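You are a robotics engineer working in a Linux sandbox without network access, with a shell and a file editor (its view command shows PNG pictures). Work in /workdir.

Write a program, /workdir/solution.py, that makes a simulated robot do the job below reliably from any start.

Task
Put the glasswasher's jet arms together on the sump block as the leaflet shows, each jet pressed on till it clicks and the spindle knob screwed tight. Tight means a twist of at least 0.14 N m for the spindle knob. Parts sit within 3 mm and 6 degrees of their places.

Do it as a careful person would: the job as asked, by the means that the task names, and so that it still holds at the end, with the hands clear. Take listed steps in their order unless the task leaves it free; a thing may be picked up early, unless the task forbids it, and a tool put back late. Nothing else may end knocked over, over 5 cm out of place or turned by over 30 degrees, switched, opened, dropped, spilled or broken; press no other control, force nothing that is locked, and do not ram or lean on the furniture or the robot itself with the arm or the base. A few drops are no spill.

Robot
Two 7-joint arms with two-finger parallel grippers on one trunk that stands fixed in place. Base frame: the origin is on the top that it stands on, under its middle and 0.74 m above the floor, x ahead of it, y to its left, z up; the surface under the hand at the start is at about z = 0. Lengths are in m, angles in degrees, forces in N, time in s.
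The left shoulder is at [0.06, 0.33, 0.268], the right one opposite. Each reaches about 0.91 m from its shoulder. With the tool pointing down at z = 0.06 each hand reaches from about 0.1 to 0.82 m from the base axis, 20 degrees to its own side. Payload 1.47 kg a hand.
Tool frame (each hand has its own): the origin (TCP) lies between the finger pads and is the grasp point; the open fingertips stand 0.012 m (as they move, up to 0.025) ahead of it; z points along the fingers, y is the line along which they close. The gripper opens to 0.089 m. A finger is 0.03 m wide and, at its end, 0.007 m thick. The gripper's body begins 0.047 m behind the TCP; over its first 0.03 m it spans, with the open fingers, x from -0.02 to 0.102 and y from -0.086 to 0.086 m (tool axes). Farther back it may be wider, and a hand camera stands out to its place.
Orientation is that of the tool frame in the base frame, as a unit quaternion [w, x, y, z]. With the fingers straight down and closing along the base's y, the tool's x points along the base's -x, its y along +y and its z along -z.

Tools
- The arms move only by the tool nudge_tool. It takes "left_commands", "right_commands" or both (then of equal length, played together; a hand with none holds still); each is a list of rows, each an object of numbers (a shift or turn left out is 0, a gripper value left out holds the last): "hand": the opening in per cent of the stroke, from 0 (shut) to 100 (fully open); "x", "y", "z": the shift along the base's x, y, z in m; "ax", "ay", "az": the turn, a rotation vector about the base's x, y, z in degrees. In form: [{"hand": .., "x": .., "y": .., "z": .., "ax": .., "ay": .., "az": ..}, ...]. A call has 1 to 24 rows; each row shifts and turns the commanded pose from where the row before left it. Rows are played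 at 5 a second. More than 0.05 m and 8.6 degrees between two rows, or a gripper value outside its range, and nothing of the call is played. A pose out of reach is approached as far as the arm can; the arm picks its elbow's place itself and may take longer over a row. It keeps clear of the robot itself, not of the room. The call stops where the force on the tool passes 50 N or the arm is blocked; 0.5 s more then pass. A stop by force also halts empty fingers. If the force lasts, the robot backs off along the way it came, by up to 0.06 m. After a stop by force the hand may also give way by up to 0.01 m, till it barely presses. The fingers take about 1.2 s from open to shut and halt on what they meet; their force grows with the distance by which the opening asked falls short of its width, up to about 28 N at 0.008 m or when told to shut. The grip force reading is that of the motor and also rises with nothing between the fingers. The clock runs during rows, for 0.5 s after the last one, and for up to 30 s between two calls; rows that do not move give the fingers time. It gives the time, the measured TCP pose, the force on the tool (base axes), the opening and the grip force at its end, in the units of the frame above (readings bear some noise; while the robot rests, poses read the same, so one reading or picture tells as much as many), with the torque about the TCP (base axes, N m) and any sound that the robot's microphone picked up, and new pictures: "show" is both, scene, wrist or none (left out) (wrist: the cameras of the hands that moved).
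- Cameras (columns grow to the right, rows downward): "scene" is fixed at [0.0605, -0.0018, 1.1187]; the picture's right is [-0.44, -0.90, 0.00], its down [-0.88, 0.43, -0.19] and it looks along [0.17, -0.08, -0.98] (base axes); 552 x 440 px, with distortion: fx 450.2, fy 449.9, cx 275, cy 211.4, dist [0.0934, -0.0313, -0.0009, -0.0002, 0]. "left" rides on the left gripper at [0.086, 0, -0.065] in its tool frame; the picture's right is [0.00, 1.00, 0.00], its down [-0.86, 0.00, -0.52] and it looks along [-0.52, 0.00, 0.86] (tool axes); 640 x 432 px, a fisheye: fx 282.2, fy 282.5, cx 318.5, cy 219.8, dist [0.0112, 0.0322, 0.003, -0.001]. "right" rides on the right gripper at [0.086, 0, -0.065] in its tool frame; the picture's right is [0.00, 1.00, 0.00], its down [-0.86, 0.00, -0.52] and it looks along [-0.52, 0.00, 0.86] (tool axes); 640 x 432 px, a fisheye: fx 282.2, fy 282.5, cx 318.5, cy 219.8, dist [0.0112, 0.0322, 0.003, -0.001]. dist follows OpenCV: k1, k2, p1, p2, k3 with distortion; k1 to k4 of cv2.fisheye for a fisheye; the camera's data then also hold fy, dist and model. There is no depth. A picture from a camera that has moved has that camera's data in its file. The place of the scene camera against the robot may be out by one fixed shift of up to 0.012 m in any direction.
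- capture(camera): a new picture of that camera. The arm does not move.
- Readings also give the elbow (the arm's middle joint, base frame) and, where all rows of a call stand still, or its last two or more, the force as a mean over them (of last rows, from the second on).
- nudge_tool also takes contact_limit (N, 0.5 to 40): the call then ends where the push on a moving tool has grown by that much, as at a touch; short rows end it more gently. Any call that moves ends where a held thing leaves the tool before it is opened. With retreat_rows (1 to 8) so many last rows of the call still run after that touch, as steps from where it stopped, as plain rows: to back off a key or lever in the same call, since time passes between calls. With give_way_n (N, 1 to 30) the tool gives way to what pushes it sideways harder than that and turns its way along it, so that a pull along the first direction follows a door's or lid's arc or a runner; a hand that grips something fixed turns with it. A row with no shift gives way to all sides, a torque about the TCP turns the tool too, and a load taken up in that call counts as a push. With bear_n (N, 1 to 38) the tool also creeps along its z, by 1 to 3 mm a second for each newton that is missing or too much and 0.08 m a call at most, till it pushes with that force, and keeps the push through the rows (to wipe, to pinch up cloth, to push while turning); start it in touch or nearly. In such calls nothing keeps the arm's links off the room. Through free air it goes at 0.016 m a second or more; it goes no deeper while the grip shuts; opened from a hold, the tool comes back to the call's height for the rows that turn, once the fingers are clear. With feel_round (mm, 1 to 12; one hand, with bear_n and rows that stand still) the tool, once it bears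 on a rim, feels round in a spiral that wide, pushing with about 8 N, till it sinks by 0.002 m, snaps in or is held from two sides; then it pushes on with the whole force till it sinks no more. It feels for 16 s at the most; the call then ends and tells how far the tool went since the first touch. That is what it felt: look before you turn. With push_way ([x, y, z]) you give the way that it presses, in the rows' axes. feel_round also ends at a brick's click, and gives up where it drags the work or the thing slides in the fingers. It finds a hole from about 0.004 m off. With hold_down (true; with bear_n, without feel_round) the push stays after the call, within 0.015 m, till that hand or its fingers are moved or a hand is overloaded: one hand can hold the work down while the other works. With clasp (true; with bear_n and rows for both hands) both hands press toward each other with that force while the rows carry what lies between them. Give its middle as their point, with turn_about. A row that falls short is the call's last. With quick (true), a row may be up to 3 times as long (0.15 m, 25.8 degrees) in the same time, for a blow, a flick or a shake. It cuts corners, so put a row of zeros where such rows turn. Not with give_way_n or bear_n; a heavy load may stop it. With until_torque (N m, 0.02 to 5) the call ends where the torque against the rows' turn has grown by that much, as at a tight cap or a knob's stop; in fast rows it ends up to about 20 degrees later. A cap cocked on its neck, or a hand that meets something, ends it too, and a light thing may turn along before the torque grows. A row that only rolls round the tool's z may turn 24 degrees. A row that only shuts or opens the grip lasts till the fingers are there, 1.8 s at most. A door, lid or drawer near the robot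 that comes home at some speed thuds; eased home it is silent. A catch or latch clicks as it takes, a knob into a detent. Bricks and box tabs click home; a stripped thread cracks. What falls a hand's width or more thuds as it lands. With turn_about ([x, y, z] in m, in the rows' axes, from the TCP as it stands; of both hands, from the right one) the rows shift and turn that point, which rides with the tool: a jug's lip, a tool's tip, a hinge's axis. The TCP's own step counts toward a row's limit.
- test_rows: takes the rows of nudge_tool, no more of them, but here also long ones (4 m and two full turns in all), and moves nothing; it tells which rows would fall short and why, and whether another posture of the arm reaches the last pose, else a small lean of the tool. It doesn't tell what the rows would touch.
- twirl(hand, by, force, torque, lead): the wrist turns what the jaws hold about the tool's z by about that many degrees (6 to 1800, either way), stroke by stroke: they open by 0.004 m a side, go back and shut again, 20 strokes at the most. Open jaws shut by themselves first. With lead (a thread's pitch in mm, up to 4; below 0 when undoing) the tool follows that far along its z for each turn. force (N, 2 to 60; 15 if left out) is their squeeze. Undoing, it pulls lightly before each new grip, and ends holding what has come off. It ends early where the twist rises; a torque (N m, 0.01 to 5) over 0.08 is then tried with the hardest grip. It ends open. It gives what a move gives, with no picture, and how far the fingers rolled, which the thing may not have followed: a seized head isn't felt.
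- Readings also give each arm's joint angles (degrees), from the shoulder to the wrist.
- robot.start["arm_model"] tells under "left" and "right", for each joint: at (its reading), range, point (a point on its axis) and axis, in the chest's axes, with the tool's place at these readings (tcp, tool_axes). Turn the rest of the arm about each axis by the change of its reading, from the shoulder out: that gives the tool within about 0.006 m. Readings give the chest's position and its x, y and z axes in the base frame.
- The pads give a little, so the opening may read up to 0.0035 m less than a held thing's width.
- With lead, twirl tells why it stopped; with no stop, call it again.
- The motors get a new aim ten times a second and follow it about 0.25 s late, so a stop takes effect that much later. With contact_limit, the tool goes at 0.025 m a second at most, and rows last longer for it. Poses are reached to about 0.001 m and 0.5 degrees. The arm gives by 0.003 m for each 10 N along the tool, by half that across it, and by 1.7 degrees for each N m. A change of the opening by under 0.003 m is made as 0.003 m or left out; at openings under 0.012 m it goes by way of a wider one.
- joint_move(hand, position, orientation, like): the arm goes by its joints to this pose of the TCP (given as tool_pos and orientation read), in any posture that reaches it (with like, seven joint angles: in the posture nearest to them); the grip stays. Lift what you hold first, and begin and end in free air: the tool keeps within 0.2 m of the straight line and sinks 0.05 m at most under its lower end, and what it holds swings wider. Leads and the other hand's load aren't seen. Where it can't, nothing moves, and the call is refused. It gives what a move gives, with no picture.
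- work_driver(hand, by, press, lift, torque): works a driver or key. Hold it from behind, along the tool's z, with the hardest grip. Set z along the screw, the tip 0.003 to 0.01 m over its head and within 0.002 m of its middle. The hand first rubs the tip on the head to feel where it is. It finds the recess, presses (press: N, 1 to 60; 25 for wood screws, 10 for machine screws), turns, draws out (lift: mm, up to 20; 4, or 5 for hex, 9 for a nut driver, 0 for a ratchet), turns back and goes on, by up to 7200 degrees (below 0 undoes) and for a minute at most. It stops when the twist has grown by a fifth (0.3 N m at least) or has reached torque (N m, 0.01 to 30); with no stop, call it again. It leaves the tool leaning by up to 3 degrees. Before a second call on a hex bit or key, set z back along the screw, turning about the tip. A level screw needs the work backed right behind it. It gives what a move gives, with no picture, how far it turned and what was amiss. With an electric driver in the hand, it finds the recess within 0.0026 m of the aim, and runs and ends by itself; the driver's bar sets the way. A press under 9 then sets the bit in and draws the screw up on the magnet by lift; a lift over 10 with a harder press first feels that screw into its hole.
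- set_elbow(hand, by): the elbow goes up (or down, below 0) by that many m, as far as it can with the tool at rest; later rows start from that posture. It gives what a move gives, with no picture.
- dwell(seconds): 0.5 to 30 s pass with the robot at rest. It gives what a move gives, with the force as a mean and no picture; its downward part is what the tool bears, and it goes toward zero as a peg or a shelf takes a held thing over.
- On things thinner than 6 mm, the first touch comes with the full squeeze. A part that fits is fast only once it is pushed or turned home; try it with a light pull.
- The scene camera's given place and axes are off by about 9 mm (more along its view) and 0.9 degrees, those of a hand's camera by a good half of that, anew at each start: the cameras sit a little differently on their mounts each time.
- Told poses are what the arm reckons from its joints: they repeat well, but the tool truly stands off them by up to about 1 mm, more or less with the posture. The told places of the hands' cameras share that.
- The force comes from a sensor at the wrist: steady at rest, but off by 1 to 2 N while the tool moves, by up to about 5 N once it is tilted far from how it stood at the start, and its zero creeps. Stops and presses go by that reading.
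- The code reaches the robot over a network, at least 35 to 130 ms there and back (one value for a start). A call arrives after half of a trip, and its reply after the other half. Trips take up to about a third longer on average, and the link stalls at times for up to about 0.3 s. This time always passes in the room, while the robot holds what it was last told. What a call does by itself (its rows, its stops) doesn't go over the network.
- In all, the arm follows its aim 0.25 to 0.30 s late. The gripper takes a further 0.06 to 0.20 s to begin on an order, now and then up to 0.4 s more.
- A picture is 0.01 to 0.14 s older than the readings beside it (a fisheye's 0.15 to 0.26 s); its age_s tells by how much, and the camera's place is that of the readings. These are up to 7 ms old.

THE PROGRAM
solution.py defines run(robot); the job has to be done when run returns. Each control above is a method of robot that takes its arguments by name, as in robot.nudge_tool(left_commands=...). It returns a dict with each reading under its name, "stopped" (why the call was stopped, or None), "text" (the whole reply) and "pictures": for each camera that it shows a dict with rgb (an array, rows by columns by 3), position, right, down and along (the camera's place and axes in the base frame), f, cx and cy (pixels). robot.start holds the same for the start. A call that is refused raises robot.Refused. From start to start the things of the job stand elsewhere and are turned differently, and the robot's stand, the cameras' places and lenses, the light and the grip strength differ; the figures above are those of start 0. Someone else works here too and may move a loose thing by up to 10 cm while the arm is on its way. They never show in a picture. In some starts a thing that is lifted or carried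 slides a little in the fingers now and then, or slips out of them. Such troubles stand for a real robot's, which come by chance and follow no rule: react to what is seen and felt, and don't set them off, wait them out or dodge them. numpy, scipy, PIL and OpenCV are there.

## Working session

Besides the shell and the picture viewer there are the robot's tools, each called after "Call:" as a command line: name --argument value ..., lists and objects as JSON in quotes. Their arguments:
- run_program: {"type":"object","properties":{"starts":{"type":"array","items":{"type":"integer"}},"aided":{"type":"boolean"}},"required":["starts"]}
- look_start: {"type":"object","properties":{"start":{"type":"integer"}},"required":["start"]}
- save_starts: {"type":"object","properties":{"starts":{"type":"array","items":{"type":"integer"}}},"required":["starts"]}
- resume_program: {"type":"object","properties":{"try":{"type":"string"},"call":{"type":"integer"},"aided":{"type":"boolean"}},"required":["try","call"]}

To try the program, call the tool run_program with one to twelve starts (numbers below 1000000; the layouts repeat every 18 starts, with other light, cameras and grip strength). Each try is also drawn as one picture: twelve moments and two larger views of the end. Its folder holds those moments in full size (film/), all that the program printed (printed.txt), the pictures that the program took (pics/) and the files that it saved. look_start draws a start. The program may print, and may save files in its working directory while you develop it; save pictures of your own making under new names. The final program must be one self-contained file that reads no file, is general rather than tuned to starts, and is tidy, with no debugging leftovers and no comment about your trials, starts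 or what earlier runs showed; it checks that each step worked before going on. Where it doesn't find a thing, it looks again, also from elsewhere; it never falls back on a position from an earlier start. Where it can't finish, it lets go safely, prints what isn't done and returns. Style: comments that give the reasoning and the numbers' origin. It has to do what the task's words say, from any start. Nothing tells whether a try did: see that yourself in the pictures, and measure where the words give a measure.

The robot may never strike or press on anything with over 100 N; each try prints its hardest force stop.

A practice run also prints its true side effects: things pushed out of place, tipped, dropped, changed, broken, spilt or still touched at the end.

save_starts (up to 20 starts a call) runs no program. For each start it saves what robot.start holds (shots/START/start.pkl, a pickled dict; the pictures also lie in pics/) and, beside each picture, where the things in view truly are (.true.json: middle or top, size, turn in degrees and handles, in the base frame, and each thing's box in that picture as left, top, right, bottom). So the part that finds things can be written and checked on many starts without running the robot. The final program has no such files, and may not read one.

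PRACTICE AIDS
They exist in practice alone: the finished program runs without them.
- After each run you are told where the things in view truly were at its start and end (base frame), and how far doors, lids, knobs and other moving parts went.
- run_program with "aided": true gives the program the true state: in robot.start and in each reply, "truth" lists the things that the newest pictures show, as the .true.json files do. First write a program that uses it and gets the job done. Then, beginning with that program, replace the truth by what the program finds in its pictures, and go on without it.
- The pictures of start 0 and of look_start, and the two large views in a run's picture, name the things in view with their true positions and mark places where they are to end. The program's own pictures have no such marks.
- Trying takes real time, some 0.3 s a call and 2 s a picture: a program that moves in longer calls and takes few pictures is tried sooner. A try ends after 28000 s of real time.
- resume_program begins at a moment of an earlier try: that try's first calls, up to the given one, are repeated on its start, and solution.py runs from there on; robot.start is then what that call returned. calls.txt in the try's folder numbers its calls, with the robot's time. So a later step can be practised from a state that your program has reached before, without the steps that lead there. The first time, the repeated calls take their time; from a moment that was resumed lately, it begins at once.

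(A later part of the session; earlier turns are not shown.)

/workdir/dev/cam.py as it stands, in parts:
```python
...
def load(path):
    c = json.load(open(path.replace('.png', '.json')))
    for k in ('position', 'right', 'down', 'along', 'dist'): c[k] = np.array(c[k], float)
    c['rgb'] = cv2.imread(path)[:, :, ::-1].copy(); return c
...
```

```bash
cd /workdir; cat src/g_hand.py src/h_room.py
```

```text
# ------------------------------------------------------------------------------------- hands

class Kinematics:
    """One arm's joints, from the model that the robot gives at the start."""

    def __init__(self, start, side):
        model = start["arm_model"][side]
        axes, origin = np.array(start["chest axes"], float).T, np.array(start["chest position"])
        self.at, self.limits = np.radians(model["at"]), np.radians(model["range"])
        self.points = np.array(model["point"]) @ axes.T + origin
        self.axes = unit(np.array(model["axis"]) @ axes.T)
        self.tcp = axes @ model["tcp"] + origin
        self.tool = Rotation.from_matrix(axes @ np.array(model["tool_axes"]).T).as_matrix()
        self.shoulder = self.points[1]

    def forward(self, joints):
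        """The tool's place and axes, and each joint's point and axis."""
        rot, shift, points, axes = np.eye(3), np.zeros(3), [], []
        turns = Rotation.from_rotvec(self.axes * (joints - self.at)[:, None]).as_matrix()
        for point, axis, turned in zip(self.points, self.axes, turns):
            points.append(rot @ point + shift)
            axes.append(rot @ axis)
            rot = rot @ turned
            shift = points[-1] - rot @ point
        return rot @ self.tcp + shift, rot @ self.tool, np.array(points), np.array(axes)

    def solve(self, pos, rot):
        """Joint angles for a pose, with the elbow above the arm as its own control likes it."""
        joints = np.radians([0.0, -20, 0, 130, 0, 65, 0])
        swing = bearing(pos - self.shoulder) - bearing(self.forward(joints)[0] - self.shoulder)
        joints[0] = math.radians(wrap(swing)) * np.sign(self.axes[0, 2])
        _, tool, _, axes = self.forward(joints)
        joints[6] = np.clip(Rotation.from_matrix(rot @ tool.T).as_rotvec() @ axes[6], -3, 3)
        # Near the end of the wrist's roll the arm would make up for it by swinging its elbow.
        low, high = self.limits.T + np.outer((1, -1), np.radians([4, 4, 4, 3, 4, 4, 18]))
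        for _ in range(30):
            tcp, tool, points, axes = self.forward(joints)
            miss = np.r_[pos - tcp, 0.2 * Rotation.from_matrix(rot @ tool.T).as_rotvec()]
            if np.linalg.norm(miss) < 2e-4:
                upright = (np.abs(joints[[2, 4]]) < math.radians(45)).all()
                return joints if upright and (joints > low).all() and (joints < high).all() else None
            slopes = np.vstack([np.cross(axes, tcp - points).T, 0.2 * axes.T])
            step = slopes.T @ np.linalg.solve(slopes @ slopes.T + 1e-4 * np.eye(6), miss)
            joints = joints + step * min(1, 0.3 / np.abs(step).max())
        return None


class Hand:
    """An arm with its gripper and camera."""

    def __init__(self, robot, side):
        self.robot, self.side = robot, side
        self.arm = Kinematics(robot.start, side)
        self.mount = np.zeros(6)
        self.load = None        # what it holds, as a Thing in the tool frame
        self.note(robot.start)
        self.aim = self.pos, self.rot       # the commanded pose, to which rows are added

    def note(self, reply):
        self.reply = reply
        self.pos = np.array(reply[self.side + "_tool_pos"])
        w, x, y, z = reply[self.side + "_orientation"]
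        self.rot = Rotation.from_quat([x, y, z, w]).as_matrix()
        self.width = reply[self.side + "_width"]
        self.force = np.array(reply[self.side + "_contact_force"])
        self.joints = np.radians(reply[self.side + "_joint angles"])
        return reply

    def play(self, rows, **options):
        """Plays rows; tells whether they ran to their end."""
        for first in range(0, len(rows), 24):
            commands = {self.side + "_commands": rows[first:first + 24]}
            stopped = self.note(self.robot.nudge_tool(**commands, **options))["stopped"]
            if stopped or "bear_n" in options:
                self.aim = self.pos, self.rot
                return not stopped
        return True

    def rows(self, *poses, step=0.04):
        """Rows in straight lines through the poses, within the limits of 0.05 m and 8.6 degrees."""
        rows, here = [], self.aim
        for pos, rot in poses:
            shift = pos - here[0]
            spin = Rotation.from_matrix(rot @ here[1].T).as_rotvec(degrees=True)
            count = math.ceil(max(np.linalg.norm(shift) / step, np.linalg.norm(spin) / 8, 1e-6))
            rows += [dict(zip(("x", "y", "z", "ax", "ay", "az"),
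                              (vec(shift, spin) / count).tolist()))] * count
            here = pos, rot
        return rows

    def reaches(self, *poses):
        """Whether the robot itself would follow straight lines through the poses."""
        rows = self.rows(*poses, step=0.3)[:24]
        return "fall short" not in self.robot.test_rows(**{self.side + "_commands": rows})["text"]

    def move(self, pos, rot=None, step=0.04, **options):
        pose = pos, self.aim[1] if rot is None else rot
        rows = self.rows(pose, step=step)
        self.aim = pose
        return self.play(rows, **options)

    def lift(self, rise, **options):
        return self.move(self.aim[0] + rise * UP, **options)

    def set_opening(self, width):
        self.play([{"hand": float(np.clip(100 * width / STROKE, 0, 100))}])

    def swing(self, joints):
        """Goes to a posture by the joints; tells whether it got there."""
        pos, rot = self.arm.forward(joints)[:2]
        x, y, z, w = Rotation.from_matrix(rot).as_quat().tolist()
        try:
            stopped = self.note(self.robot.joint_move(
                hand=self.side, position=pos.tolist(), orientation=[w, x, y, z],
                like=np.degrees(joints).tolist()))["stopped"]
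        except self.robot.Refused:
            return False
        self.aim = (self.pos, self.rot) if stopped else (pos, rot)
        return not stopped

    def look(self):
        # A still row first, since the fisheye's picture is up to 0.26 s old.
        self.play([{}])
        picture = self.robot.capture(camera=self.side)["pictures"][self.side]
        return View(picture, self.pos, self.rot, self.width, self.mount)

    def held(self):
        """Its load in the base frame."""
        return Thing(self.load.kind, self.pos + self.rot @ self.load.pos, self.rot @ self.load.rot)

    def hold(self, thing):
        self.load = Thing(thing.kind, (thing.pos - self.pos) @ self.rot, self.rot.T @ thing.rot)


# ---------------------------------------------------------------------------- keeping clear
# What is in the way is kept as balls, rows of (x, y, z, radius); most are bare points.

def balls(points, radius=0.0):
    points = np.reshape(points, (-1, 3))
    return np.c_[points, np.full(len(points), radius)]


def surface(thing):
    """Points on a thing, close enough together that no finger gets between them."""
    kind = thing.kind
    if isinstance(kind, Round):
        radii, heights = np.array(kind.profile, float).T / 1000
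        levels = np.union1d(heights, np.arange(0, kind.height, 0.012))
        edges = join(*(arc(np.interp(z, heights, radii), z, count=24) for z in levels))
    elif isinstance(kind, JetArm):
        tip = vec(kind.reach + CAP_LENGTH, kind.half_widths[1], kind.height)
        edges = join(arm_edges(kind), *(line(tip * (a, -1, 1), tip * (a, 1, 1), 5) for a in (-1, 1)))
    elif kind == "block":
        edges = join(block_edges(), block_edges() * (1.06, 1.11, 0.15), arc(0.021, BOSS_TOP),
                     *(arc(0.006, z, count=8) for z in np.arange(SPINDLE_TOP, BOSS_TOP, -0.01)))
    else:
        half = vec(0, LEAFLET_WIDTH / 2, 0)
        slope = np.linspace(vec(0, 0, 0.004), vec(LEAFLET_DEPTH, 0, LEAFLET_HEIGHT), 40)
        edges = join(*(line(at - half, at + half, 36) for at in slope))
    return balls(thing.carry(edges[:, 0]))


def fixtures(hands, bench):
    """The walls at the bench's edges, the camera mast and the arms' own bases."""
    far, right, left = bench
    corners = [vec(-0.1, right, 0), vec(far, right, 0), vec(far, left, 0), vec(-0.1, left, 0)]
    found = [balls(line(a + z * UP, b + z * UP, int(apart(a, b) / 0.025))[:, 0])
             for a, b in zip(corners, corners[1:]) for z in np.arange(0.02, 0.7, 0.04)]
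    # Sizes as the hand cameras show them: (foot radius, foot height, radius, height).
    posts = [(np.zeros(3), 0.05, 0.05, 0.035, 0.8)]
    posts += [(hand.arm.shoulder * (1, 1, 0), 0.064, 0.008, 0.047, 0.3) for hand in hands]
    for pos, foot, foot_height, radius, height in posts:
        found += [balls(pos + arc(foot, foot_height, count=60)[:, 0]),
                  balls(pos + np.arange(0, height, 0.02)[:, None] * UP, radius)]
    return np.vstack(found)


def load_box(load):
    points = surface(load)[:, :3]
    low, high = points.min(0), points.max(0)
    return [(low[0], high[0], low[1], high[1], high[2])]


def clearance(obstacles, pos, rot, boxes):
    """The least distance between boxes in the tool frame and the obstacles, up to 5 cm."""
    local = (obstacles[:, :3] - pos) @ rot
    near = (np.abs(local[:, :2]) < 0.22).all(1) & (local[:, 2] > -0.3) & (local[:, 2] < 0.15)
    x, y, z = local[near].T[:, :, None]
    x0, x1, y0, y1, front = np.transpose(boxes)
    gaps = np.maximum([np.maximum(x0 - x, x - x1), np.maximum(y0 - y, y - y1), z - front], 0)
    return (np.linalg.norm(gaps, axis=0) - obstacles[near, 3:]).min(initial=0.05)


def links(arm, joints):
    """Balls along an arm from its elbow to its wrist; its tubes and joints are 0.11 m thick."""
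    points = arm.forward(joints)[2]
    return balls([np.linspace(points[a], points[b], 6) for a, b in ((3, 5), (5, 6))], 0.055)


def arm_clearance(obstacles, arm, joints):
    high = obstacles[obstacles[:, 2] > 0.1]
    own = links(arm, joints)
    gaps = np.linalg.norm(high[:, None, :3] - own[:, :3], axis=-1) - high[:, 3:] - own[:, 3]
    # The arm is bound to stand close to its own base, and keeps clear of that by itself.
    return gaps[np.hypot(*(high[:, :2] - arm.shoulder[:2]).T) > 0.01].min()


def resting_arm(hand):
    """The other arm as an obstacle, with its gripper and camera."""
    gripper = [hand.pos + hand.rot @ vec(x, 0, z) for x, z in ((0, -0.02), (0, -0.1), (0.06, -0.08))]
    return np.vstack([links(hand.arm, hand.joints), balls(gripper, 0.075)])


def lowest(pos, rot, boxes):
    """The height of the boxes' lowest corner."""
    x0, x1, y0, y1, front = np.transpose(boxes)
    corners = np.array([(x, y, front) for x in (x0, x1) for y in (y0, y1)])
    return pos[2] + np.einsum("i,cib->cb", rot[2], corners).min()


# A swing by the joints may sink 5 cm; from this height it still clears the spindle with the
# longest load. The lower ones are for the edge of an arm's reach.
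TRAVEL_HEIGHTS = (0.29, 0.25, 0.22)


@dataclass
class Approach:
    """A way for a hand to come straight along its own axis down to a pose."""
    hand: Hand
    pos: np.ndarray
    rot: np.ndarray
    posture: np.ndarray     # the joints at travel height
    room: float

    def back(self, rise):
        """The place on the way in that lies so much higher."""
        return self.pos + self.rot[:, 2] * rise / self.rot[2, 2]


def approaches(hand, poses, boxes, obstacles, least=0.002):
    """The poses that a hand can come down to, the best first.

    `poses` are (place, axes, penalty); a penalty of 1 weighs as much as 1 mm less room.
    """
    rated = []
    for pos, rot, penalty in poses:
        room = clearance(obstacles, pos, rot, boxes)
        if room >= least and lowest(pos, rot, boxes[10:15]) > 0.01:
            # The wrist is in the middle of its range when the camera looks back at the shoulder.
            roll = abs(wrap(yaw_of(rot) - bearing(hand.arm.shoulder - pos)))
            rated.append((penalty + roll / 60 - 1000 * min(room, 0.012), pos, rot, room))
    for _, pos, rot, room in sorted(rated, key=lambda entry: entry[0]):
        joints = hand.arm.solve(pos, rot)
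        if joints is None or arm_clearance(obstacles, hand.arm, joints) < 0.005:
            continue
        for height in TRAVEL_HEIGHTS:
            top = pos + rot[:, 2] * (height - pos[2]) / rot[2, 2]
            posture = hand.arm.solve(top, rot)
            if posture is not None and clearance(obstacles, top, rot, boxes) >= least:
                yield Approach(hand, pos, rot, posture, room)
                break


def grip_pose(part, yaw, lean=0.0):
    """Where the tool has to stand to hold a part by its sides."""
    rot = pointing_down(yaw, lean)
    # A leaning finger comes down on one corner, so the part is taken nearer to that corner.
    offset = 0.014 * np.clip(lean / 35, -1, 1)
    rise = part.kind.grip + (0.0165 - abs(offset)) * abs(math.sin(math.radians(lean)))
    return part.pos + rise * UP - rot @ vec(offset, 0, tip_lead(2 * part.kind.radius)), rot
```

```bash
cd /workdir; cat dev/x1.py dev/x2.py dev/x3.py dev/wrap.py dev/lib.py dev/build.sh dev/lg.sh dev/blob.py
```

```text
SURVEY = {"left": ((.35, .25, 90, 1.0), (.45, .10, 0, 1.0), (.42, .22, 180, .25), (.30, .05, 180, 1.0), (.33, .05, -90, .55)),
          "right": ((.33, -.45, -90, 1.0), (.42, -.20, 0, 1.0), (.33, -.30, 90, .55), (.30, -.15, 180, 1.0), (.42, -.42, 180, .25))}
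PARK = {"left": (0.35, 0.40, 0.30), "right": (0.33, -0.50, 0.30)}

class Job:
    def __init__(self, robot):
        self.robot = robot
        self.hands = [Hand(robot, side) for side in ("left", "right")]
        self.fitted = []

    def park(self, hand):
        pos = np.array(PARK[hand.side])
        if np.linalg.norm(hand.pos - pos) > 0.01:
            hand.swing(hand.arm.solve(pos, pointing_down(bearing(hand.arm.shoulder - pos))))

    def survey(self):
        views = []
        for hand in self.hands: self.park(hand)
        for hand in self.hands:
            own = []
            for x, y, yaw, opening in SURVEY[hand.side]:
                q = hand.arm.solve(vec(x, y, 0.28), pointing_down(yaw))
                if q is None: print('no posture', x, y, yaw); continue
                if hand.swing(q):
                    hand.set_opening(opening * STROKE)
                    own.append(hand.look())
            self.park(hand)
            hand.mount, worth = calibrate(own)
            print('mount', hand.side, np.round(hand.mount * ([1e3] * 3 + [57.3] * 3), 2), worth)
            for view in own: view.set_mount(hand.mount)
            views += own
        self.block, self.leaflet = find_block(views), find_leaflet(views)
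        self.fixed = np.vstack([fixtures(self.hands, find_bench(views)), surface(self.leaflet)])
        self.loose = [find_jet_arm(views, kind) for kind in (WASH_ARM, RINSE_ARM)]
        for kind in ROUND_KINDS:
            self.loose += [thing for _, thing in find_round(views, kind, [self.block, self.leaflet] + self.loose)[:kind.count]]
        for t in [self.block, self.leaflet] + self.loose: print(getattr(t.kind, 'name', t.kind), t.pos.round(4), round(t.yaw, 1))

    def obstacles(self, hand, without=()):
        return np.vstack([self.fixed] + [surface(t) for t in [self.block] + self.loose + self.fitted if t not in without])

    def go(self, approach):
        hand = approach.hand
        for other in self.hands:
            if other is not hand: self.park(other)
        return hand.swing(approach.posture) and hand.reaches((approach.pos, approach.rot))

    def pick(self, kind, side=None):
        for part in sorted((t for t in self.loose if t.kind is kind), key=lambda t: -min(apart(t.pos, h.arm.shoulder) for h in self.hands)):
            for hand in sorted(self.hands, key=lambda h: apart(h.arm.shoulder, part.pos)):
                opening = 2 * kind.radius + 0.012
                yaws = range(0, 360, 10) if isinstance(kind, Round) else (part.yaw, part.yaw + 180)
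                for way in approaches(hand, [(*grip_pose(part, yaw), 0) for yaw in yaws], gripper_boxes(opening), self.obstacles(hand, [part])):
                    if not self.go(way): continue
                    hand.set_opening(opening)
                    hand.move(way.back(0.07 - kind.grip if kind.height < .03 else 0.04), way.rot)
                    view = hand.look()
                    seen, worth = fit_thing([view], part, (0.003, 0.003, 0, 0, 0, 0 if isinstance(kind, Round) else 2), ((0, 0.006, 0.001), (1, 0.006, 0.001)))
                    print('PICK', kind.name, 'moved', ((seen.pos - part.pos) * 1e3).round(1), 'worth %.2f' % worth, seen.pos.round(4), 'room', way.room)
                    yaw = yaw_of(way.rot)
                    if isinstance(kind, JetArm): yaw += wrap(seen.yaw - yaw, 180)
                    pos, rot = grip_pose(seen, yaw)
                    hand.move(pos + UP * (kind.height + 0.005 - kind.grip), rot)
                    hand.move(pos, rot, contact_limit=5)
                    hand.set_opening(0)
                    hand.hold(seen); hand.load.pos[1] = 0
                    self.loose.remove(part)
                    hand.lift(0.05)
                    self.in_hand(hand, hand.look())
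                    hand.move(way.back(0.27 - way.pos[2]))
                    return hand
        raise Trouble('no pick ' + kind.name)

    def in_hand(self, hand, view):
        before = hand.load
        seen, worth = fit_thing([view], hand.held(), (0.002, 0.0004, 0, 0, 0.5, 0 if isinstance(before.kind, Round) else 2), axes=hand.rot)
        hand.hold(seen)
        print('INHAND', before.kind.name, (before.pos * 1e3).round(2), '->', (hand.load.pos * 1e3).round(2), Rotation.from_matrix(hand.load.rot @ before.rot.T).as_rotvec(degrees=True).round(2), 'worth %.2f' % worth, 'w', hand.width)

    def tool_for(self, hand, pos, yaw):
        rot = turn('z', yaw) @ hand.load.rot.T
        return pos - rot @ hand.load.pos, rot

    def carry(self, hand, foot, yaws, entry):
        """foot: where the part's foot is at the end of the way in"""
        poses = [(*self.tool_for(hand, foot, yaw), 0) for yaw in yaws]
        for way in approaches(hand, poses, gripper_boxes(hand.width + 0.008), self.obstacles(hand, [t for t in self.fitted if isinstance(t.kind, JetArm)]), 0.001):
            if self.go(way):
                hand.move(way.back(entry + 0.02 - foot[2]), way.rot)
                return way
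        raise Trouble('no place')

    def refit_block(self, view):
        b, worth = fit_thing([view], self.block, (0.002, 0.002, 0, 0, 0, 1))
        print('BLOCK moved', ((b.pos - self.block.pos) * 1e3).round(2), round(b.yaw - self.block.yaw, 2), 'worth %.2f' % worth)
        self.block = b

    def let_go(self, hand):
        self.fitted.append(hand.held())
        hand.set_opening(hand.width + 0.011)
        hand.load = None
        hand.lift(0.05); hand.look()
        hand.lift(0.27 - hand.pos[2])

    def insert(self, hand, where, entry, end, yaws):
        self.carry(hand, vec(where()[:2], end), yaws, entry)
        view = hand.look()
        self.in_hand(hand, view); self.refit_block(view)
        yaw = hand.held().yaw
        if isinstance(hand.load.kind, JetArm): yaw += wrap(yaws[0] - yaw, 180)
        hand.move(*self.tool_for(hand, vec(where()[:2], entry + 0.005), yaw))
        hand.look()
        hand.move(*self.tool_for(hand, vec(where()[:2], end), yaw), contact_limit=5)
        print('FOOT', hand.held().pos.round(4), 'wanted', where().round(4), end)
        if hand.held().pos[2] > end + 0.005:
            hand.play([{}] * 3, bear_n=10, feel_round=3)
            print('FOOT', hand.held().pos.round(4))
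            hand.move(hand.pos - UP * (hand.held().pos[2] - end), contact_limit=5)
            print('FOOT', hand.held().pos.round(4))

def jet(job, kind, arm_i, x, mode, offsets=()):
    hand = job.pick(kind)
    arm = job.fitted[arm_i]
    seat = lambda: job.fitted[arm_i].carry(vec(x, 0, arm.kind.height))
    yaws = [arm.yaw + a + (hand.held().yaw - yaw_of(hand.rot)) for a in (0, 180)]
    job.carry(hand, seat(), yaws, seat()[2] + 0.007)
    view = hand.look(); job.in_hand(hand, view)
    new, worth = fit_thing([view], arm, (0.001, 0.001, 0, 0, 0, 3), ((5, 8, 0.5),), axes=arm.rot)
    print('ARM', ((new.pos - arm.pos) * 1e3).round(2), new.pos.round(4), round(new.yaw, 2), 'worth %.2f' % worth)
    job.fitted[arm_i] = new
    yaw = hand.held().yaw
    hand.move(*job.tool_for(hand, seat() + UP * 0.022, yaw)); view = hand.look(); job.in_hand(hand, view)
    view.held = np.array(surface(hand.load)[:, :3].min(0)), np.array(surface(hand.load)[:, :3].max(0))
    arm = new
    new, worth = fit_thing([view], arm, (0.001, 0.001, 0, 0, 0, 0), axes=arm.rot, edges=lambda t, v: nipple_edges(t, x, v))
    print('NIPPLE', ((new.pos - arm.pos) * 1e3).round(2), new.pos.round(4), 'worth %.2f' % worth)
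    job.fitted[arm_i] = new
    for off in list(offsets) + [0]:
        o = new.rot[:, 0] * off / 1000
        hand.move(*job.tool_for(hand, seat() + o + UP * 0.010, yaw))
        hand.move(*job.tool_for(hand, seat() + o - UP * 0.008, yaw), contact_limit=3)
        print('OFF', off, 'FOOT', (new.local(hand.held().pos) * 1e3 - vec(x, 0, arm.kind.height) * 1e3).round(2), hand.force)
        hand.aim = hand.pos, hand.rot
        if off: hand.lift(0.006)
    hand.look()
    if mode == 'steps':
        for i in range(22):
            if not hand.lift(-0.001): break
            if 'snap' in hand.reply['text'] or hand.force[2] > 42: break
    elif mode == 'top':
        hand.set_opening(hand.width + 0.011); hand.lift(0.03); hand.look(); hand.set_opening(0)
        top = seat() + UP * (kind.height + tip_lead(0))
        hand.move(top + UP * 0.008); hand.move(top - UP * 0.012, contact_limit=4)
        hand.play([{}] * 10, bear_n=30); hand.look(); hand.aim = hand.pos, hand.rot; hand.lift(0.03); hand.set_opening(0.03)
    elif mode == 'limit':
        hand.lift(-0.025, contact_limit=30)
    else:
        hand.play([{}] * 10, **mode)
    print('FOOT', ((hand.held().pos - seat()) * 1e3).round(2)); job.in_hand(hand, hand.look())
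    job.let_go(hand)



def spindle_edges(thing, view):
    return turned_edges(((6, 132), (6, 140), (3.6, 140), (3.6, 156)), 0, thing.local(view.pos))

def run(robot):
    global VERBOSE; VERBOSE = True
    robot.start.setdefault('arm_model', ARM_MODEL)
    job = Job(robot); load_state(job, BLOB)
    job.fitted[11].pos[:] = (.325, -.1665, 0.117); job.fitted[11].rot = turn('z', job.fitted[11].yaw); job.fitted[10].pos[2] = 0.095
    job.block.pos[:2] = (.325, -.1665)
    jet(job, RED_JET, 11, 0.1, 'limit')
    jet(job, RED_JET, 11, -0.1, 'limit')
    save_state(job, 'red')
    for kind in (RING, KNOB):
        hand = job.pick(kind)
        way = job.carry(hand, vec(job.block.pos[:2], 0.14), range(0, 360, 10), SPINDLE_TOP)
        hand.move(hand.aim[0] + 0.02 * heading(yaw_of(way.rot)))
        view = hand.look(); job.in_hand(hand, view)
        b, worth = fit_thing([view], job.block, (0.002, 0.002, 0, 0, 0, 0), ((0, .004, .001), (1, .004, .001)), edges=spindle_edges)
        print('BLOCK', b.pos.round(4), worth); job.block = b
        yaw = hand.held().yaw
        hand.move(*job.tool_for(hand, vec(b.pos[:2], SPINDLE_TOP + 0.005), yaw))
        hand.move(*job.tool_for(hand, vec(b.pos[:2], 0.128), yaw), contact_limit=4)
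        print('FOOT', hand.held().pos.round(4))
        if kind is RING:
            if hand.held().pos[2] > 0.135:
                hand.play([{}] * 3, bear_n=10, feel_round=3); print('FOOT', hand.held().pos.round(4))
            job.let_go(hand); save_state(job, 'ring2')
        else:
            hand.look(); save_state(job, 'knob')
            for i in range(3):
                hand.note(robot.twirl(hand=hand.side, by=1080, force=20, torque=0.25, lead=1.25)); hand.aim = hand.pos, hand.rot; hand.look()
            job.let_go(hand)
def run(robot):
    robot.start.setdefault('arm_model', ARM_MODEL)
    job = Job(robot); load_state(job, BLOB)
    L, Rr = job.hands
    def near(kind, xy): return min((t for t in job.loose if t.kind is kind), key=lambda t: apart(t.pos, xy))
    todo = [(L, near(BLUE_JET, (.38, .03))), (L, near(RING, (.46, .13))), (L, near(WASH_ARM, (0, 0))), (L, near(RINSE_ARM, (0, 0))),
            (Rr, near(RED_JET, (.42, -.1))), (Rr, near(SPACER, (0, 0))), (Rr, near(FILTER, (0, 0))), (Rr, near(PIPE, (0, 0))), (L, near(KNOB, (0, 0))), (Rr, job.block)]
    for hand, part in todo:
        hand.set_opening(STROKE); got = 0
        height = part.kind.height if part.kind != 'block' else 0.156
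        spots = [0] if isinstance(part.kind, Round) else [-0.08, 0.08] if part.kind != 'block' else [0]
        for sx in spots:
            at = part.carry(vec(sx, 0, 0)); used = []
            for back, z in ((0.0, height + 0.04), (0.07, max(0.035, height - 0.04))):
                for k in range(3 if isinstance(part.kind, Round) or part.kind == 'block' else 2):
                    poses = [(at - back * heading(y) + z * UP, pointing_down(y), 0) for y in range(0, 360, 15) if all(abs(wrap(y - u)) > (70 if back == b else 25) for u, b in used)]
                    for way in approaches(hand, poses, gripper_boxes(STROKE), job.obstacles(hand), 0.006):
                        if job.go(way):
                            hand.move(way.pos, way.rot); hand.look(); print('SHOT', getattr(part.kind, 'name', 'block'), robot.n, part.pos.round(4).tolist(), round(part.yaw, 1))
                            hand.lift(0.26 - way.pos[2]); used.append((yaw_of(way.rot), back)); break


# ---- development wrapper: logs calls, keeps pictures with their poses
import sys as _sys, pickle as _pickle, time as _time, traceback as _tb
class _Proxy:
    def __init__(s, robot):
        s._r = robot; s.start = robot.start; s.Refused = robot.Refused; s.n = 0; s.last = robot.start; s.shots = 0; s.truth = None
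    def __getattr__(s, name):
        f = getattr(s._r, name)
        def call(**kw):
            s.n += 1
            h = kw.get('hand') or kw.get('camera') or ('left' if 'left_commands' in kw else 'right')
            short = {k: v for k, v in kw.items() if not k.endswith('commands') and k not in ('hand', 'orientation', 'camera', 'like')}
            if 'position' in short: short['position'] = np.round(short['position'], 3).tolist()
            rows = kw.get(h + '_commands')
            if rows is not None:
                tot = {k: round(sum(r.get(k, 0) for r in rows) * (1000 if len(k) == 1 else 1), 1) for k in ('x', 'y', 'z', 'ax', 'ay', 'az')}
                short['rows'] = '%d %s' % (len(rows), ' '.join('%s%+g' % kv for kv in tot.items() if kv[1])) + ''.join(' hand=%.0f' % r['hand'] for r in rows if 'hand' in r)
            try: r = f(**kw)
            except s.Refused as e:
                print('  #%d %s %s %s REFUSED %s' % (s.n, name, h, short, e)); raise
            if name == 'capture':
                d = {k: v for k, v in s.last.items() if k not in ('pictures', 'arm_model')}; d['pictures'] = r['pictures']; d['truth'] = s.truth = r.get('truth')
                _pickle.dump(d, open('snap_%03d_%s.pkl' % (s.n, h), 'wb')); print('  #%d capture %s' % (s.n, h))
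            elif name == 'test_rows':
                if 'fall short' in r['text']: print('  #%d test_rows %s %s: %s' % (s.n, h, short, r['text'][:300]))
            else:
                s.last = r
                extra = {k: v for k, v in r.items() if not k.startswith(('left_', 'right_', 'chest', 'left joints', 'right joints', 'stopped')) and k not in ('text', 'pictures', 'time_s', 'stopped', 'truth', 'taken')}
                print('  #%d %s %s %s -> %s F%s T%s w%.1f g%.0f t%.0f %s %s' % (s.n, name.split('_')[0], h[0], short, np.round(np.array(r[h + '_tool_pos']) * 1000, 1).tolist(), r[h + '_contact_force'], np.round(r[h + '_torque'], 2).tolist(), r[h + '_width'] * 1000, r[h + '_grasp_force'], r['time_s'], (r['stopped'] or '').split('; the commanded')[0].replace('the force on the tool changed by as much as was asked', 'TOUCH').replace('stopped in row', 'row').replace(' (left hand)', '').replace(' (right hand)', ''), extra or ''))
                if VERBOSE and (name in ('twirl',) or 'feel_round' in kw or 'bear_n' in kw): print('     TEXT', [l for l in r['text'].split('\n') if not l.startswith(('left_', 'right_', 'chest', 'time_s', 'left joints', 'right joints'))])
            _sys.stdout.flush()
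            return r
        return call
VERBOSE = False
_inner = run
def run(robot):
    np.set_printoptions(suppress=True, linewidth=200)
    out = _sys.stdout; _sys.stdout = open('log.txt', 'w'); t0 = _time.process_time()
    try: _inner(_Proxy(robot))
    except Exception:
        _tb.print_exc(file=_sys.stdout); print('CRASH', _tb.format_exc()[-600:], file=out)
    print('cpu %.0f' % (_time.process_time() - t0)); _sys.stdout.flush(); _sys.stdout = out


def _enc(t):
    if isinstance(t, Thing): return ('THING', getattr(t.kind, 'name', t.kind), t.pos, t.rot)
    if isinstance(t, (Round, JetArm)): return ('KIND', t.name)
    if isinstance(t, (list, tuple)): return type(t)(_enc(x) for x in t)
    if isinstance(t, dict): return {k: _enc(v) for k, v in t.items()}
    return t
def _dec(t):
    K = {k.name: k for k in ROUND_KINDS + (WASH_ARM, RINSE_ARM)}
    if isinstance(t, tuple) and len(t) == 4 and isinstance(t[0], str) and t[0] == 'THING': return Thing(K.get(t[1], t[1]), t[2], t[3])
    if isinstance(t, tuple) and len(t) == 3 and isinstance(t[0], str): return Thing(K.get(t[0], t[0]), t[1], t[2])
    if isinstance(t, tuple) and len(t) == 2 and isinstance(t[0], str) and t[0] == 'KIND': return K[t[1]]
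    if isinstance(t, (list, tuple)): return type(t)(_dec(x) for x in t)
    if isinstance(t, dict): return {k: _dec(v) for k, v in t.items()}
    return t
def save_state(job, tag):
    d = dict(job.__dict__); d.pop('robot', None); d['hands'] = [(h.mount, h.load) for h in job.hands]
    _pickle.dump(_enc(d), open('state_%s.pkl' % tag, 'wb')); print('STATE', tag, 'after call', job.hands[0].robot.n)
def load_state(job, blob):
    d = _dec(_pickle.loads(blob))
    for h, (m, l) in zip(job.hands, d.pop('hands')):
        h.mount, h.load = m, l; print('mount', h.side, np.round(m * ([1e3] * 3 + [57.3] * 3), 2))
    job.__dict__.update(d)
import glob,pickle,time,json,sys
for f in sorted(glob.glob('/workdir/src/*.py')): exec(compile(open(f).read(),f,'exec'))
def mk(r,h,mount=np.zeros(6)):
    q=r[h+'_orientation']; return View(r['pictures'][h],np.array(r[h+'_tool_pos']),Rotation.from_quat([*q[1:],q[0]]).as_matrix(),r[h+'_width'],mount)
def survey_views(run,verbose=False):
    out=[]
    for h in ('left','right'):
        vs=[mk(pickle.load(open(f,'rb')),h) for f in sorted(glob.glob(f'{run}/snap*_{h}_sv.pkl'))]
        m,q=calibrate(vs)
        if verbose: print(run,h,np.round(m*([1e3]*3+[57.3]*3),2),round(q,2))
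        for v in vs: v.set_mount(m)
        out+=vs
    return out
def truth(start):
    seen={}
    for c in ['scene','left','right']:
        for th in json.load(open(f'/workdir/shots/{start%18}/pics/000_{c}.true.json'))['things']: seen[(th['name'],tuple(th['centre']))]=th
    return list(seen.values())
def save(name,im): cv2.imwrite(f'/workdir/view/{name}.png',np.clip(im,0,255).astype(np.uint8)[...,::-1] if im.ndim==3 else np.clip(im,0,255).astype(np.uint8))
import re
def mounts(run):
    out={}
    for l in open(run+'/log.txt'):
        m=re.match(r'mount (\w+) \[(.*)\]',l)
        if m: out[m[1]]=np.array(m[2].split(),float)/([1e3]*3+[57.3]*3)
    return out
def snap(run,n,mrun=None):
    f=glob.glob(f'{run}/snap_{n:03d}_*.pkl')[0]; h='left' if 'left' in f.split('/')[-1] else 'right'
    r=pickle.load(open(f,'rb')); v=mk(r,h,mounts(mrun or run)[h]); v.truth=r.get('truth'); v.raw=r['pictures'][h]['rgb']; return v
def crop(v,at,size=90,zoom=4,things=(),gain=1.5,edges=None):
    u,w=v.project(np.array(at,float)).astype(int); pad=cv2.copyMakeBorder(v.raw,300,300,300,300,cv2.BORDER_CONSTANT)
    sx,sy=(size,size) if np.isscalar(size) else size
    im=pad[w+300-sy:w+300+sy,u+300-sx:u+300+sx].astype(np.float32)
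    im=(255*np.clip(im*gain/255,0,1)**0.8).astype(np.uint8); im=cv2.resize(im,None,fx=zoom,fy=zoom,interpolation=cv2.INTER_CUBIC)
    for t in things:
        e=t.carry((edges or edges_of)(t,v))[:,0]; e=e[v.sees(e)]
        for p in v.project(e): cv2.circle(im,(int(((p[0]-u+sx+0.5)*zoom-0.5)*4),int(((p[1]-w+sy+0.5)*zoom-0.5)*4)),4,(255,0,255),-1,cv2.LINE_AA,2)
    return im
#!/bin/bash
# build.sh [extra dev files]: concatenates the sources (and dev files) into solution.py
cd /workdir; cat src/*.py "$@" > solution.py; python -m py_compile solution.py && wc -l solution.py
#!/bin/bash
# lg.sh RUN [from-pattern] : compact log
cut -c1-${W:-210} /workdir/runs/$1/log.txt | sed -n "/${2:-.}/,\$p" | grep -v "rows': '1 '}" | grep -v ' capture ' | sed "s/nudge //; s/{'rows': //; s/'contact_limit'/cl/; s/'rows': //; s/'position': //; s/, / /g; s/'//g; s/}//g"
# blob.py RUN TAG: writes dev/_blob.py with that state and the arm model
import sys,pickle,re
run,tag=sys.argv[1:3]; s=int(re.search(r'start(\d+)',run)[1])
st=pickle.load(open(f'/workdir/shots/{s%18}/start.pkl','rb'))
open('/workdir/dev/_blob.py','w').write('BLOB = %r\nARM_MODEL = %r\n'%(open(f'/workdir/runs/{run}/state_{tag}.pkl','rb').read(),st['arm_model']))
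print([l for l in open(f'/workdir/runs/{run}/log.txt') if l.startswith('STATE '+tag+' ')])
```

View /workdir/start0/pics/000_scene.png

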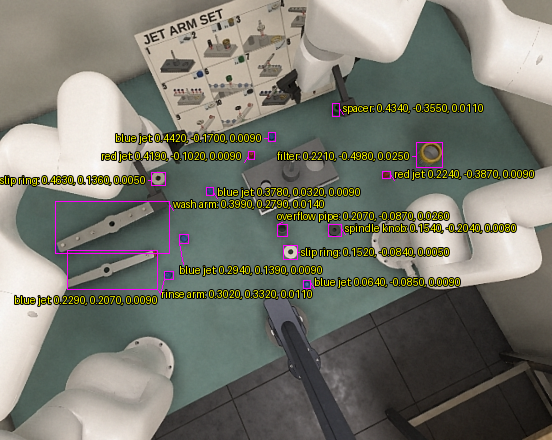

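```bash
cd /workdir; ls shots shots/0 shots/0/pics runs/011_start0 | head -80; cat dev/t_plan.py dev/t_survey.py; python - <<'E'
import json
d=json.load(open('/workdir/shots/0/pics/000_scene.true.json'))
print({k:v for k,v in d.items() if k!='things'})
for t in d['things']: print(t)
E
```

```text
runs/011_start0:
calls.txt
film
film.png
log.txt
pics
printed.txt
snap_007_right.pkl
snap_013_right.pkl
snap_019_right.pkl
snap_022_right.pkl
snap_026_right.pkl
snap_029_right.pkl
snap_033_right.pkl
snap_041_left.pkl
snap_047_left.pkl
snap_053_left.pkl
snap_056_left.pkl
snap_060_left.pkl
snap_063_left.pkl
snap_067_left.pkl
snap_075_right.pkl
snap_081_right.pkl
snap_087_right.pkl
snap_090_right.pkl
snap_094_right.pkl
snap_098_right.pkl
snap_104_right.pkl
snap_108_right.pkl
snap_112_right.pkl
snap_119_right.pkl
snap_125_right.pkl
snap_131_right.pkl
snap_134_right.pkl
snap_138_right.pkl
snap_141_right.pkl
snap_145_right.pkl
snap_152_right.pkl
snap_158_right.pkl
snap_164_right.pkl
snap_167_right.pkl
snap_174_right.pkl
snap_182_left.pkl
snap_188_left.pkl
snap_194_left.pkl
snap_197_left.pkl
snap_204_left.pkl
solution.py
state_j6.pkl
state_rinse.pkl

shots:
0
1
10
11
12
13
14
15
16
17
2
3
4
5
6
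7
8
9

shots/0:
pics
start.pkl

shots/0/pics:
000_left.json
000_left.png
000_left.true.json
000_right.json
exec(open('dev/lib.py').read())
class R: pass
KINDS={k.name:k for k in ROUND_KINDS+(WASH_ARM,RINSE_ARM)}
BL={}
def world(s):
    r=R(); r.start=pickle.load(open(f'shots/{s}/start.pkl','rb'))
    T=truth(s); parts=[standing(KINDS[t['name']],[*t['centre'][:2],0],t['yaw']) for t in T if t['name'] in KINDS]
    return r,parts
if __name__=='__main__':
  for s in range(18):
    r,parts=world(s); hands=[Hand(r,h) for h in ('left','right')]
    bp={6:(0.325,-0.217),10:(0.224,-0.167),13:(0.273,-0.319)}.get(s,(0.325,-0.168))
    blk=standing('block',[*bp,0],-90); lf=standing('leaflet',[0.5,-0.17,0],0)
    fx=np.vstack([fixtures(hands,(0.72,-0.74,0.64)),surface(blk)])
    o=[]; t0=time.time()
    for p in parts:
        obs=np.vstack([fx]+[surface(q) for q in parts if q is not p]); res=[]
        for lean in (0,8,15,22,28,33):
            for h in hands:
                yaws=range(0,360,10) if isinstance(p.kind,Round) else (p.yaw,p.yaw+180)
                a=next(approaches(h,[(*grip_pose(p,y,lean),0) for y in yaws],gripper_boxes(2*p.kind.radius+0.012),obs),None)
                if a: res.append('%s%d/%.0f'%(h.side[0],lean,a.room*1e3))
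            if res: break
        if not res or lean>0 or max(int(x.split('/')[1]) for x in res)<8: o.append('%s(%.2f,%.2f) %s'%(p.kind.name[:4],*p.pos[:2],' '.join(res) or 'NONE'))
    print(s,'; '.join(o),'t=%.0f'%(time.time()-t0))
exec(open('dev/lib.py').read())
for run in sorted(glob.glob('runs/006_*')):
    vs=survey_views(run); T=truth(int(run.split('start')[1])); t0=time.time()
    blk=find_block(vs); lf=find_leaflet(vs); print(run,'block',blk.pos.round(3),round(blk.yaw,1),'leaflet',lf.pos.round(3),lf.yaw.__round__(1),np.round(find_bench(vs),2))
    taken=[blk,lf]; out=[]
    def err(th):
        c=[t for t in T if t['name']==th.kind.name]; t=min(c,key=lambda t:apart(t['centre'],th.pos)); return '%.0f'%(1e3*apart(t['centre'],th.pos))+(' %.1fdeg'%wrap(th.yaw-t['yaw'],180) if 'arm' in t['name'] else '')
    for k in (WASH_ARM,RINSE_ARM):
        a=find_jet_arm(vs,k); out.append(k.name+' '+err(a)); taken.append(a)
    for k in ROUND_KINDS:
        f=find_round(vs,k,taken); out.append(k.name.split()[0]+' '+' '.join('%.2f/%s'%(s,err(t)) for s,t in f)); taken+=[t for s,t in f[:k.count]]
    print('   ',' | '.join(out),'t=%.1f'%(time.time()-t0))
{'time_s': 0.0}
{'name': 'filter', 'centre': [0.221, -0.498, 0.025], 'size': [0.05, 0.05, 0.05], 'yaw': -133.0, 'tilt': 0, 'foot_top_z': [0.0, 0.05], 'box': [416, 142, 442, 167]}
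{'name': 'overflow pipe', 'centre': [0.207, -0.087, 0.026], 'size': [0.024, 0.024, 0.052], 'yaw': 68.0, 'tilt': 0, 'foot_top_z': [0.0, 0.052], 'box': [277, 224, 287, 236]}
{'name': 'slip ring', 'centre': [0.463, 0.136, 0.005], 'size': [0.034, 0.034, 0.009], 'yaw': -168.0, 'tilt': 0, 'foot_top_z': [0.0, 0.009], 'box': [151, 172, 165, 185]}
{'name': 'slip ring', 'centre': [0.152, -0.084, 0.005], 'size': [0.034, 0.034, 0.009], 'yaw': -115.0, 'tilt': 0, 'foot_top_z': [0.0, 0.009], 'box': [283, 245, 297, 259]}
{'name': 'wash arm', 'centre': [0.399, 0.279, 0.014], 'size': [0.28, 0.044, 0.027], 'yaw': -90.0, 'tilt': 0, 'foot_top_z': [0.0, 0.027], 'box': [55, 201, 169, 253]}
{'name': 'spacer', 'centre': [0.434, -0.355, 0.011], 'size': [0.026, 0.026, 0.022], 'yaw': 149.0, 'tilt': 0, 'foot_top_z': [0.0, 0.022], 'box': [332, 103, 339, 116]}
{'name': 'rinse arm', 'centre': [0.302, 0.332, 0.011], 'size': [0.24, 0.032, 0.021], 'yaw': -96.0, 'tilt': 0, 'foot_top_z': [0.0, 0.021], 'box': [67, 250, 157, 289]}
{'name': 'blue jet', 'centre': [0.442, -0.17, 0.009], 'size': [0.018, 0.018, 0.017], 'yaw': 25.0, 'tilt': 0, 'foot_top_z': [0.0, 0.017], 'box': [268, 132, 275, 141]}
{'name': 'blue jet', 'centre': [0.378, 0.032, 0.009], 'size': [0.018, 0.018, 0.017], 'yaw': 113.0, 'tilt': 0, 'foot_top_z': [0.0, 0.017], 'box': [206, 187, 213, 195]}
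{'name': 'blue jet', 'centre': [0.294, 0.139, 0.009], 'size': [0.018, 0.018, 0.017], 'yaw': 133.0, 'tilt': 0, 'foot_top_z': [0.0, 0.017], 'box': [179, 234, 188, 243]}
{'name': 'blue jet', 'centre': [0.229, 0.207, 0.009], 'size': [0.018, 0.018, 0.017], 'yaw': 94.0, 'tilt': 0, 'foot_top_z': [0.0, 0.017], 'box': [164, 271, 173, 279]}
{'name': 'blue jet', 'centre': [0.064, -0.085, 0.009], 'size': [0.018, 0.018, 0.017], 'yaw': -17.0, 'tilt': 0, 'foot_top_z': [0.0, 0.017], 'box': [303, 280, 310, 288]}
{'name': 'blue jet', 'centre': [0.587, 0.217, 0.009], 'size': [0.018, 0.018, 0.017], 'yaw': 114.0, 'tilt': 0, 'foot_top_z': [0.0, 0.017]}
{'name': 'red jet', 'centre': [0.419, -0.102, 0.009], 'size': [0.016, 0.016, 0.017], 'yaw': 79.0, 'tilt': 0, 'foot_top_z': [0.0, 0.017], 'box': [248, 151, 254, 159]}
{'name': 'red jet', 'centre': [0.224, -0.387, 0.009], 'size': [0.016, 0.016, 0.017], 'yaw': -75.0, 'tilt': 0, 'foot_top_z': [0.0, 0.017], 'box': [382, 171, 390, 178]}
{'name': 'spindle knob', 'centre': [0.154, -0.204, 0.008], 'size': [0.029, 0.029, 0.015], 'yaw': 27.0, 'tilt': 0, 'foot_top_z': [0.0, 0.015], 'box': [328, 224, 341, 236]}
```

```bash
cd /workdir; grep -h -E "^(PICK|INHAND|BLOCK|ARM|NIPPLE)" runs/00[789]_start0/log.txt runs/01[01]_start0/log.txt | awk '{k=$1; for(i=1;i<=NF;i++) if($i=="worth") printf "%s:%s:%s ", k, $2, $(i+1)} END{print ""}' | fold -w 200 | head -30; grep -h "heard" runs/01[01]_start0/log.txt | cut -c1-260 | head -5; grep -h TEXT runs/011_start0/log.txt | cut -c1-400 | head -3; ls -la --time-style=full-iso runs/011_start0/log.txt runs/011_start0/solution.py; tail -2 runs/011_start0/log.txt | cut -c1-200
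```

```text
PICK:overflow:0.58 INHAND:overflow:0.80 INHAND:overflow:0.87 BLOCK:moved:0.70 PICK:filter:0.60 INHAND:filter:0.63 INHAND:filter:0.49 BLOCK:moved:0.48 PICK:slip:0.80 INHAND:slip:0.67 INHAND:slip:0.72 B
LOCK:moved:0.68 PICK:wash:0.86 INHAND:wash:0.76 INHAND:wash:0.69 BLOCK:moved:0.26 PICK:blue:0.90 INHAND:blue:0.68 INHAND:blue:0.68 ARM:[:0.68 INHAND:blue:0.25 PICK:blue:0.79 INHAND:blue:0.69 INHAND:bl
ue:0.64 ARM:[:0.64 INHAND:blue:0.49 PICK:blue:0.97 INHAND:blue:0.89 INHAND:blue:0.73 ARM:[:0.62 INHAND:blue:0.79 NIPPLE:[-0.08:0.80 INHAND:blue:0.58 PICK:blue:0.71 INHAND:blue:0.84 INHAND:blue:0.81 AR
M:[-0.5:0.84 INHAND:blue:0.81 NIPPLE:[-0.2:0.75 INHAND:blue:0.26 PICK:blue:0.95 INHAND:blue:0.85 INHAND:blue:0.70 ARM:[:0.82 INHAND:blue:0.72 NIPPLE:[-0.15:0.70 INHAND:blue:0.26 PICK:blue:0.86 INHAND:
blue:0.77 INHAND:blue:0.76 ARM:[0.91:0.54 INHAND:blue:0.77 NIPPLE:[-0.06:0.74 INHAND:blue:0.21 PICK:blue:0.85 INHAND:blue:0.72 INHAND:blue:0.68 ARM:[-1.03:0.57 INHAND:blue:0.72 NIPPLE:[-0.32:0.76 INHA
ND:blue:0.09 PICK:blue:0.83 INHAND:blue:0.79 INHAND:blue:0.79 ARM:[:0.45 INHAND:blue:0.77 NIPPLE:[-0.61:0.71 INHAND:blue:0.51 PICK:spacer:0.78 INHAND:spacer:0.66 INHAND:spacer:0.76 BLOCK:moved:0.42 PI
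CK:rinse:0.76 INHAND:rinse:0.59 INHAND:rinse:0.56 BLOCK:moved:0.42 
  #35 nudge l {'contact_limit': 3, 'rows': '1 z-18'} -> [325.9, -212.6, 125.3] F[-0.5, -0.8, -1.9] T[-0.1, -0.01, 0.01] w17.7 g28 t257 row 1: TOUCH {'heard': 'snap'}
  #109 nudge l {'rows': '1 z-1'} -> [322.2, -44.8, 114.1] F[-0.9, 6.6, 17.5] T[0.08, -0.07, 0.0] w18.0 g28 t323  {'heard': 'snap'}
  #27 nudge r {'bear_n': 30, 'feel_round': 2, 'rows': '10 '} -> [337.5, -287.3, 113.5] F[-0.7, 0.2, 4.3] T[-0.03, 0.07, 0.05] w17.7 g27 t372 row 10: it sank and bears again, or is held from two sides {'the right tool went since the first touch': [0.0073, -0.00
     TEXT ['the right tool went since the first touch: [0.0073, -0.0004, -0.003]', 'heard: snap', 'stopped in row 10 (right hand): it sank and bears again, or is held from two sides; the commanded pose is now the measured one']
  #102 nudge r {'bear_n': 30, 'rows': '10 '} -> [337.5, -248.2, 130.4] F[0.2, -6.0, 28.9] T[-0.24, 0.03, 0.04] w0.0 g22 t450  {'heard': 'snap'}
     TEXT ['the right tool went since the first touch: [0.0073, -0.0004, -0.003]', 'heard: snap', 'stopped in row 10 (right hand): it sank and bears again, or is held from two sides; the commanded pose is now the measured one']
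     TEXT []
     TEXT ['heard: snap']
-rw-r--r-- 1 agent agent  24531 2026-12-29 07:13:09.939038790 +0000 runs/011_start0/log.txt
-rw-r--r-- 1 agent agent 454783 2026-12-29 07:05:06.582347090 +0000 runs/011_start0/solution.py
STATE rinse after call 205
cpu 2
```

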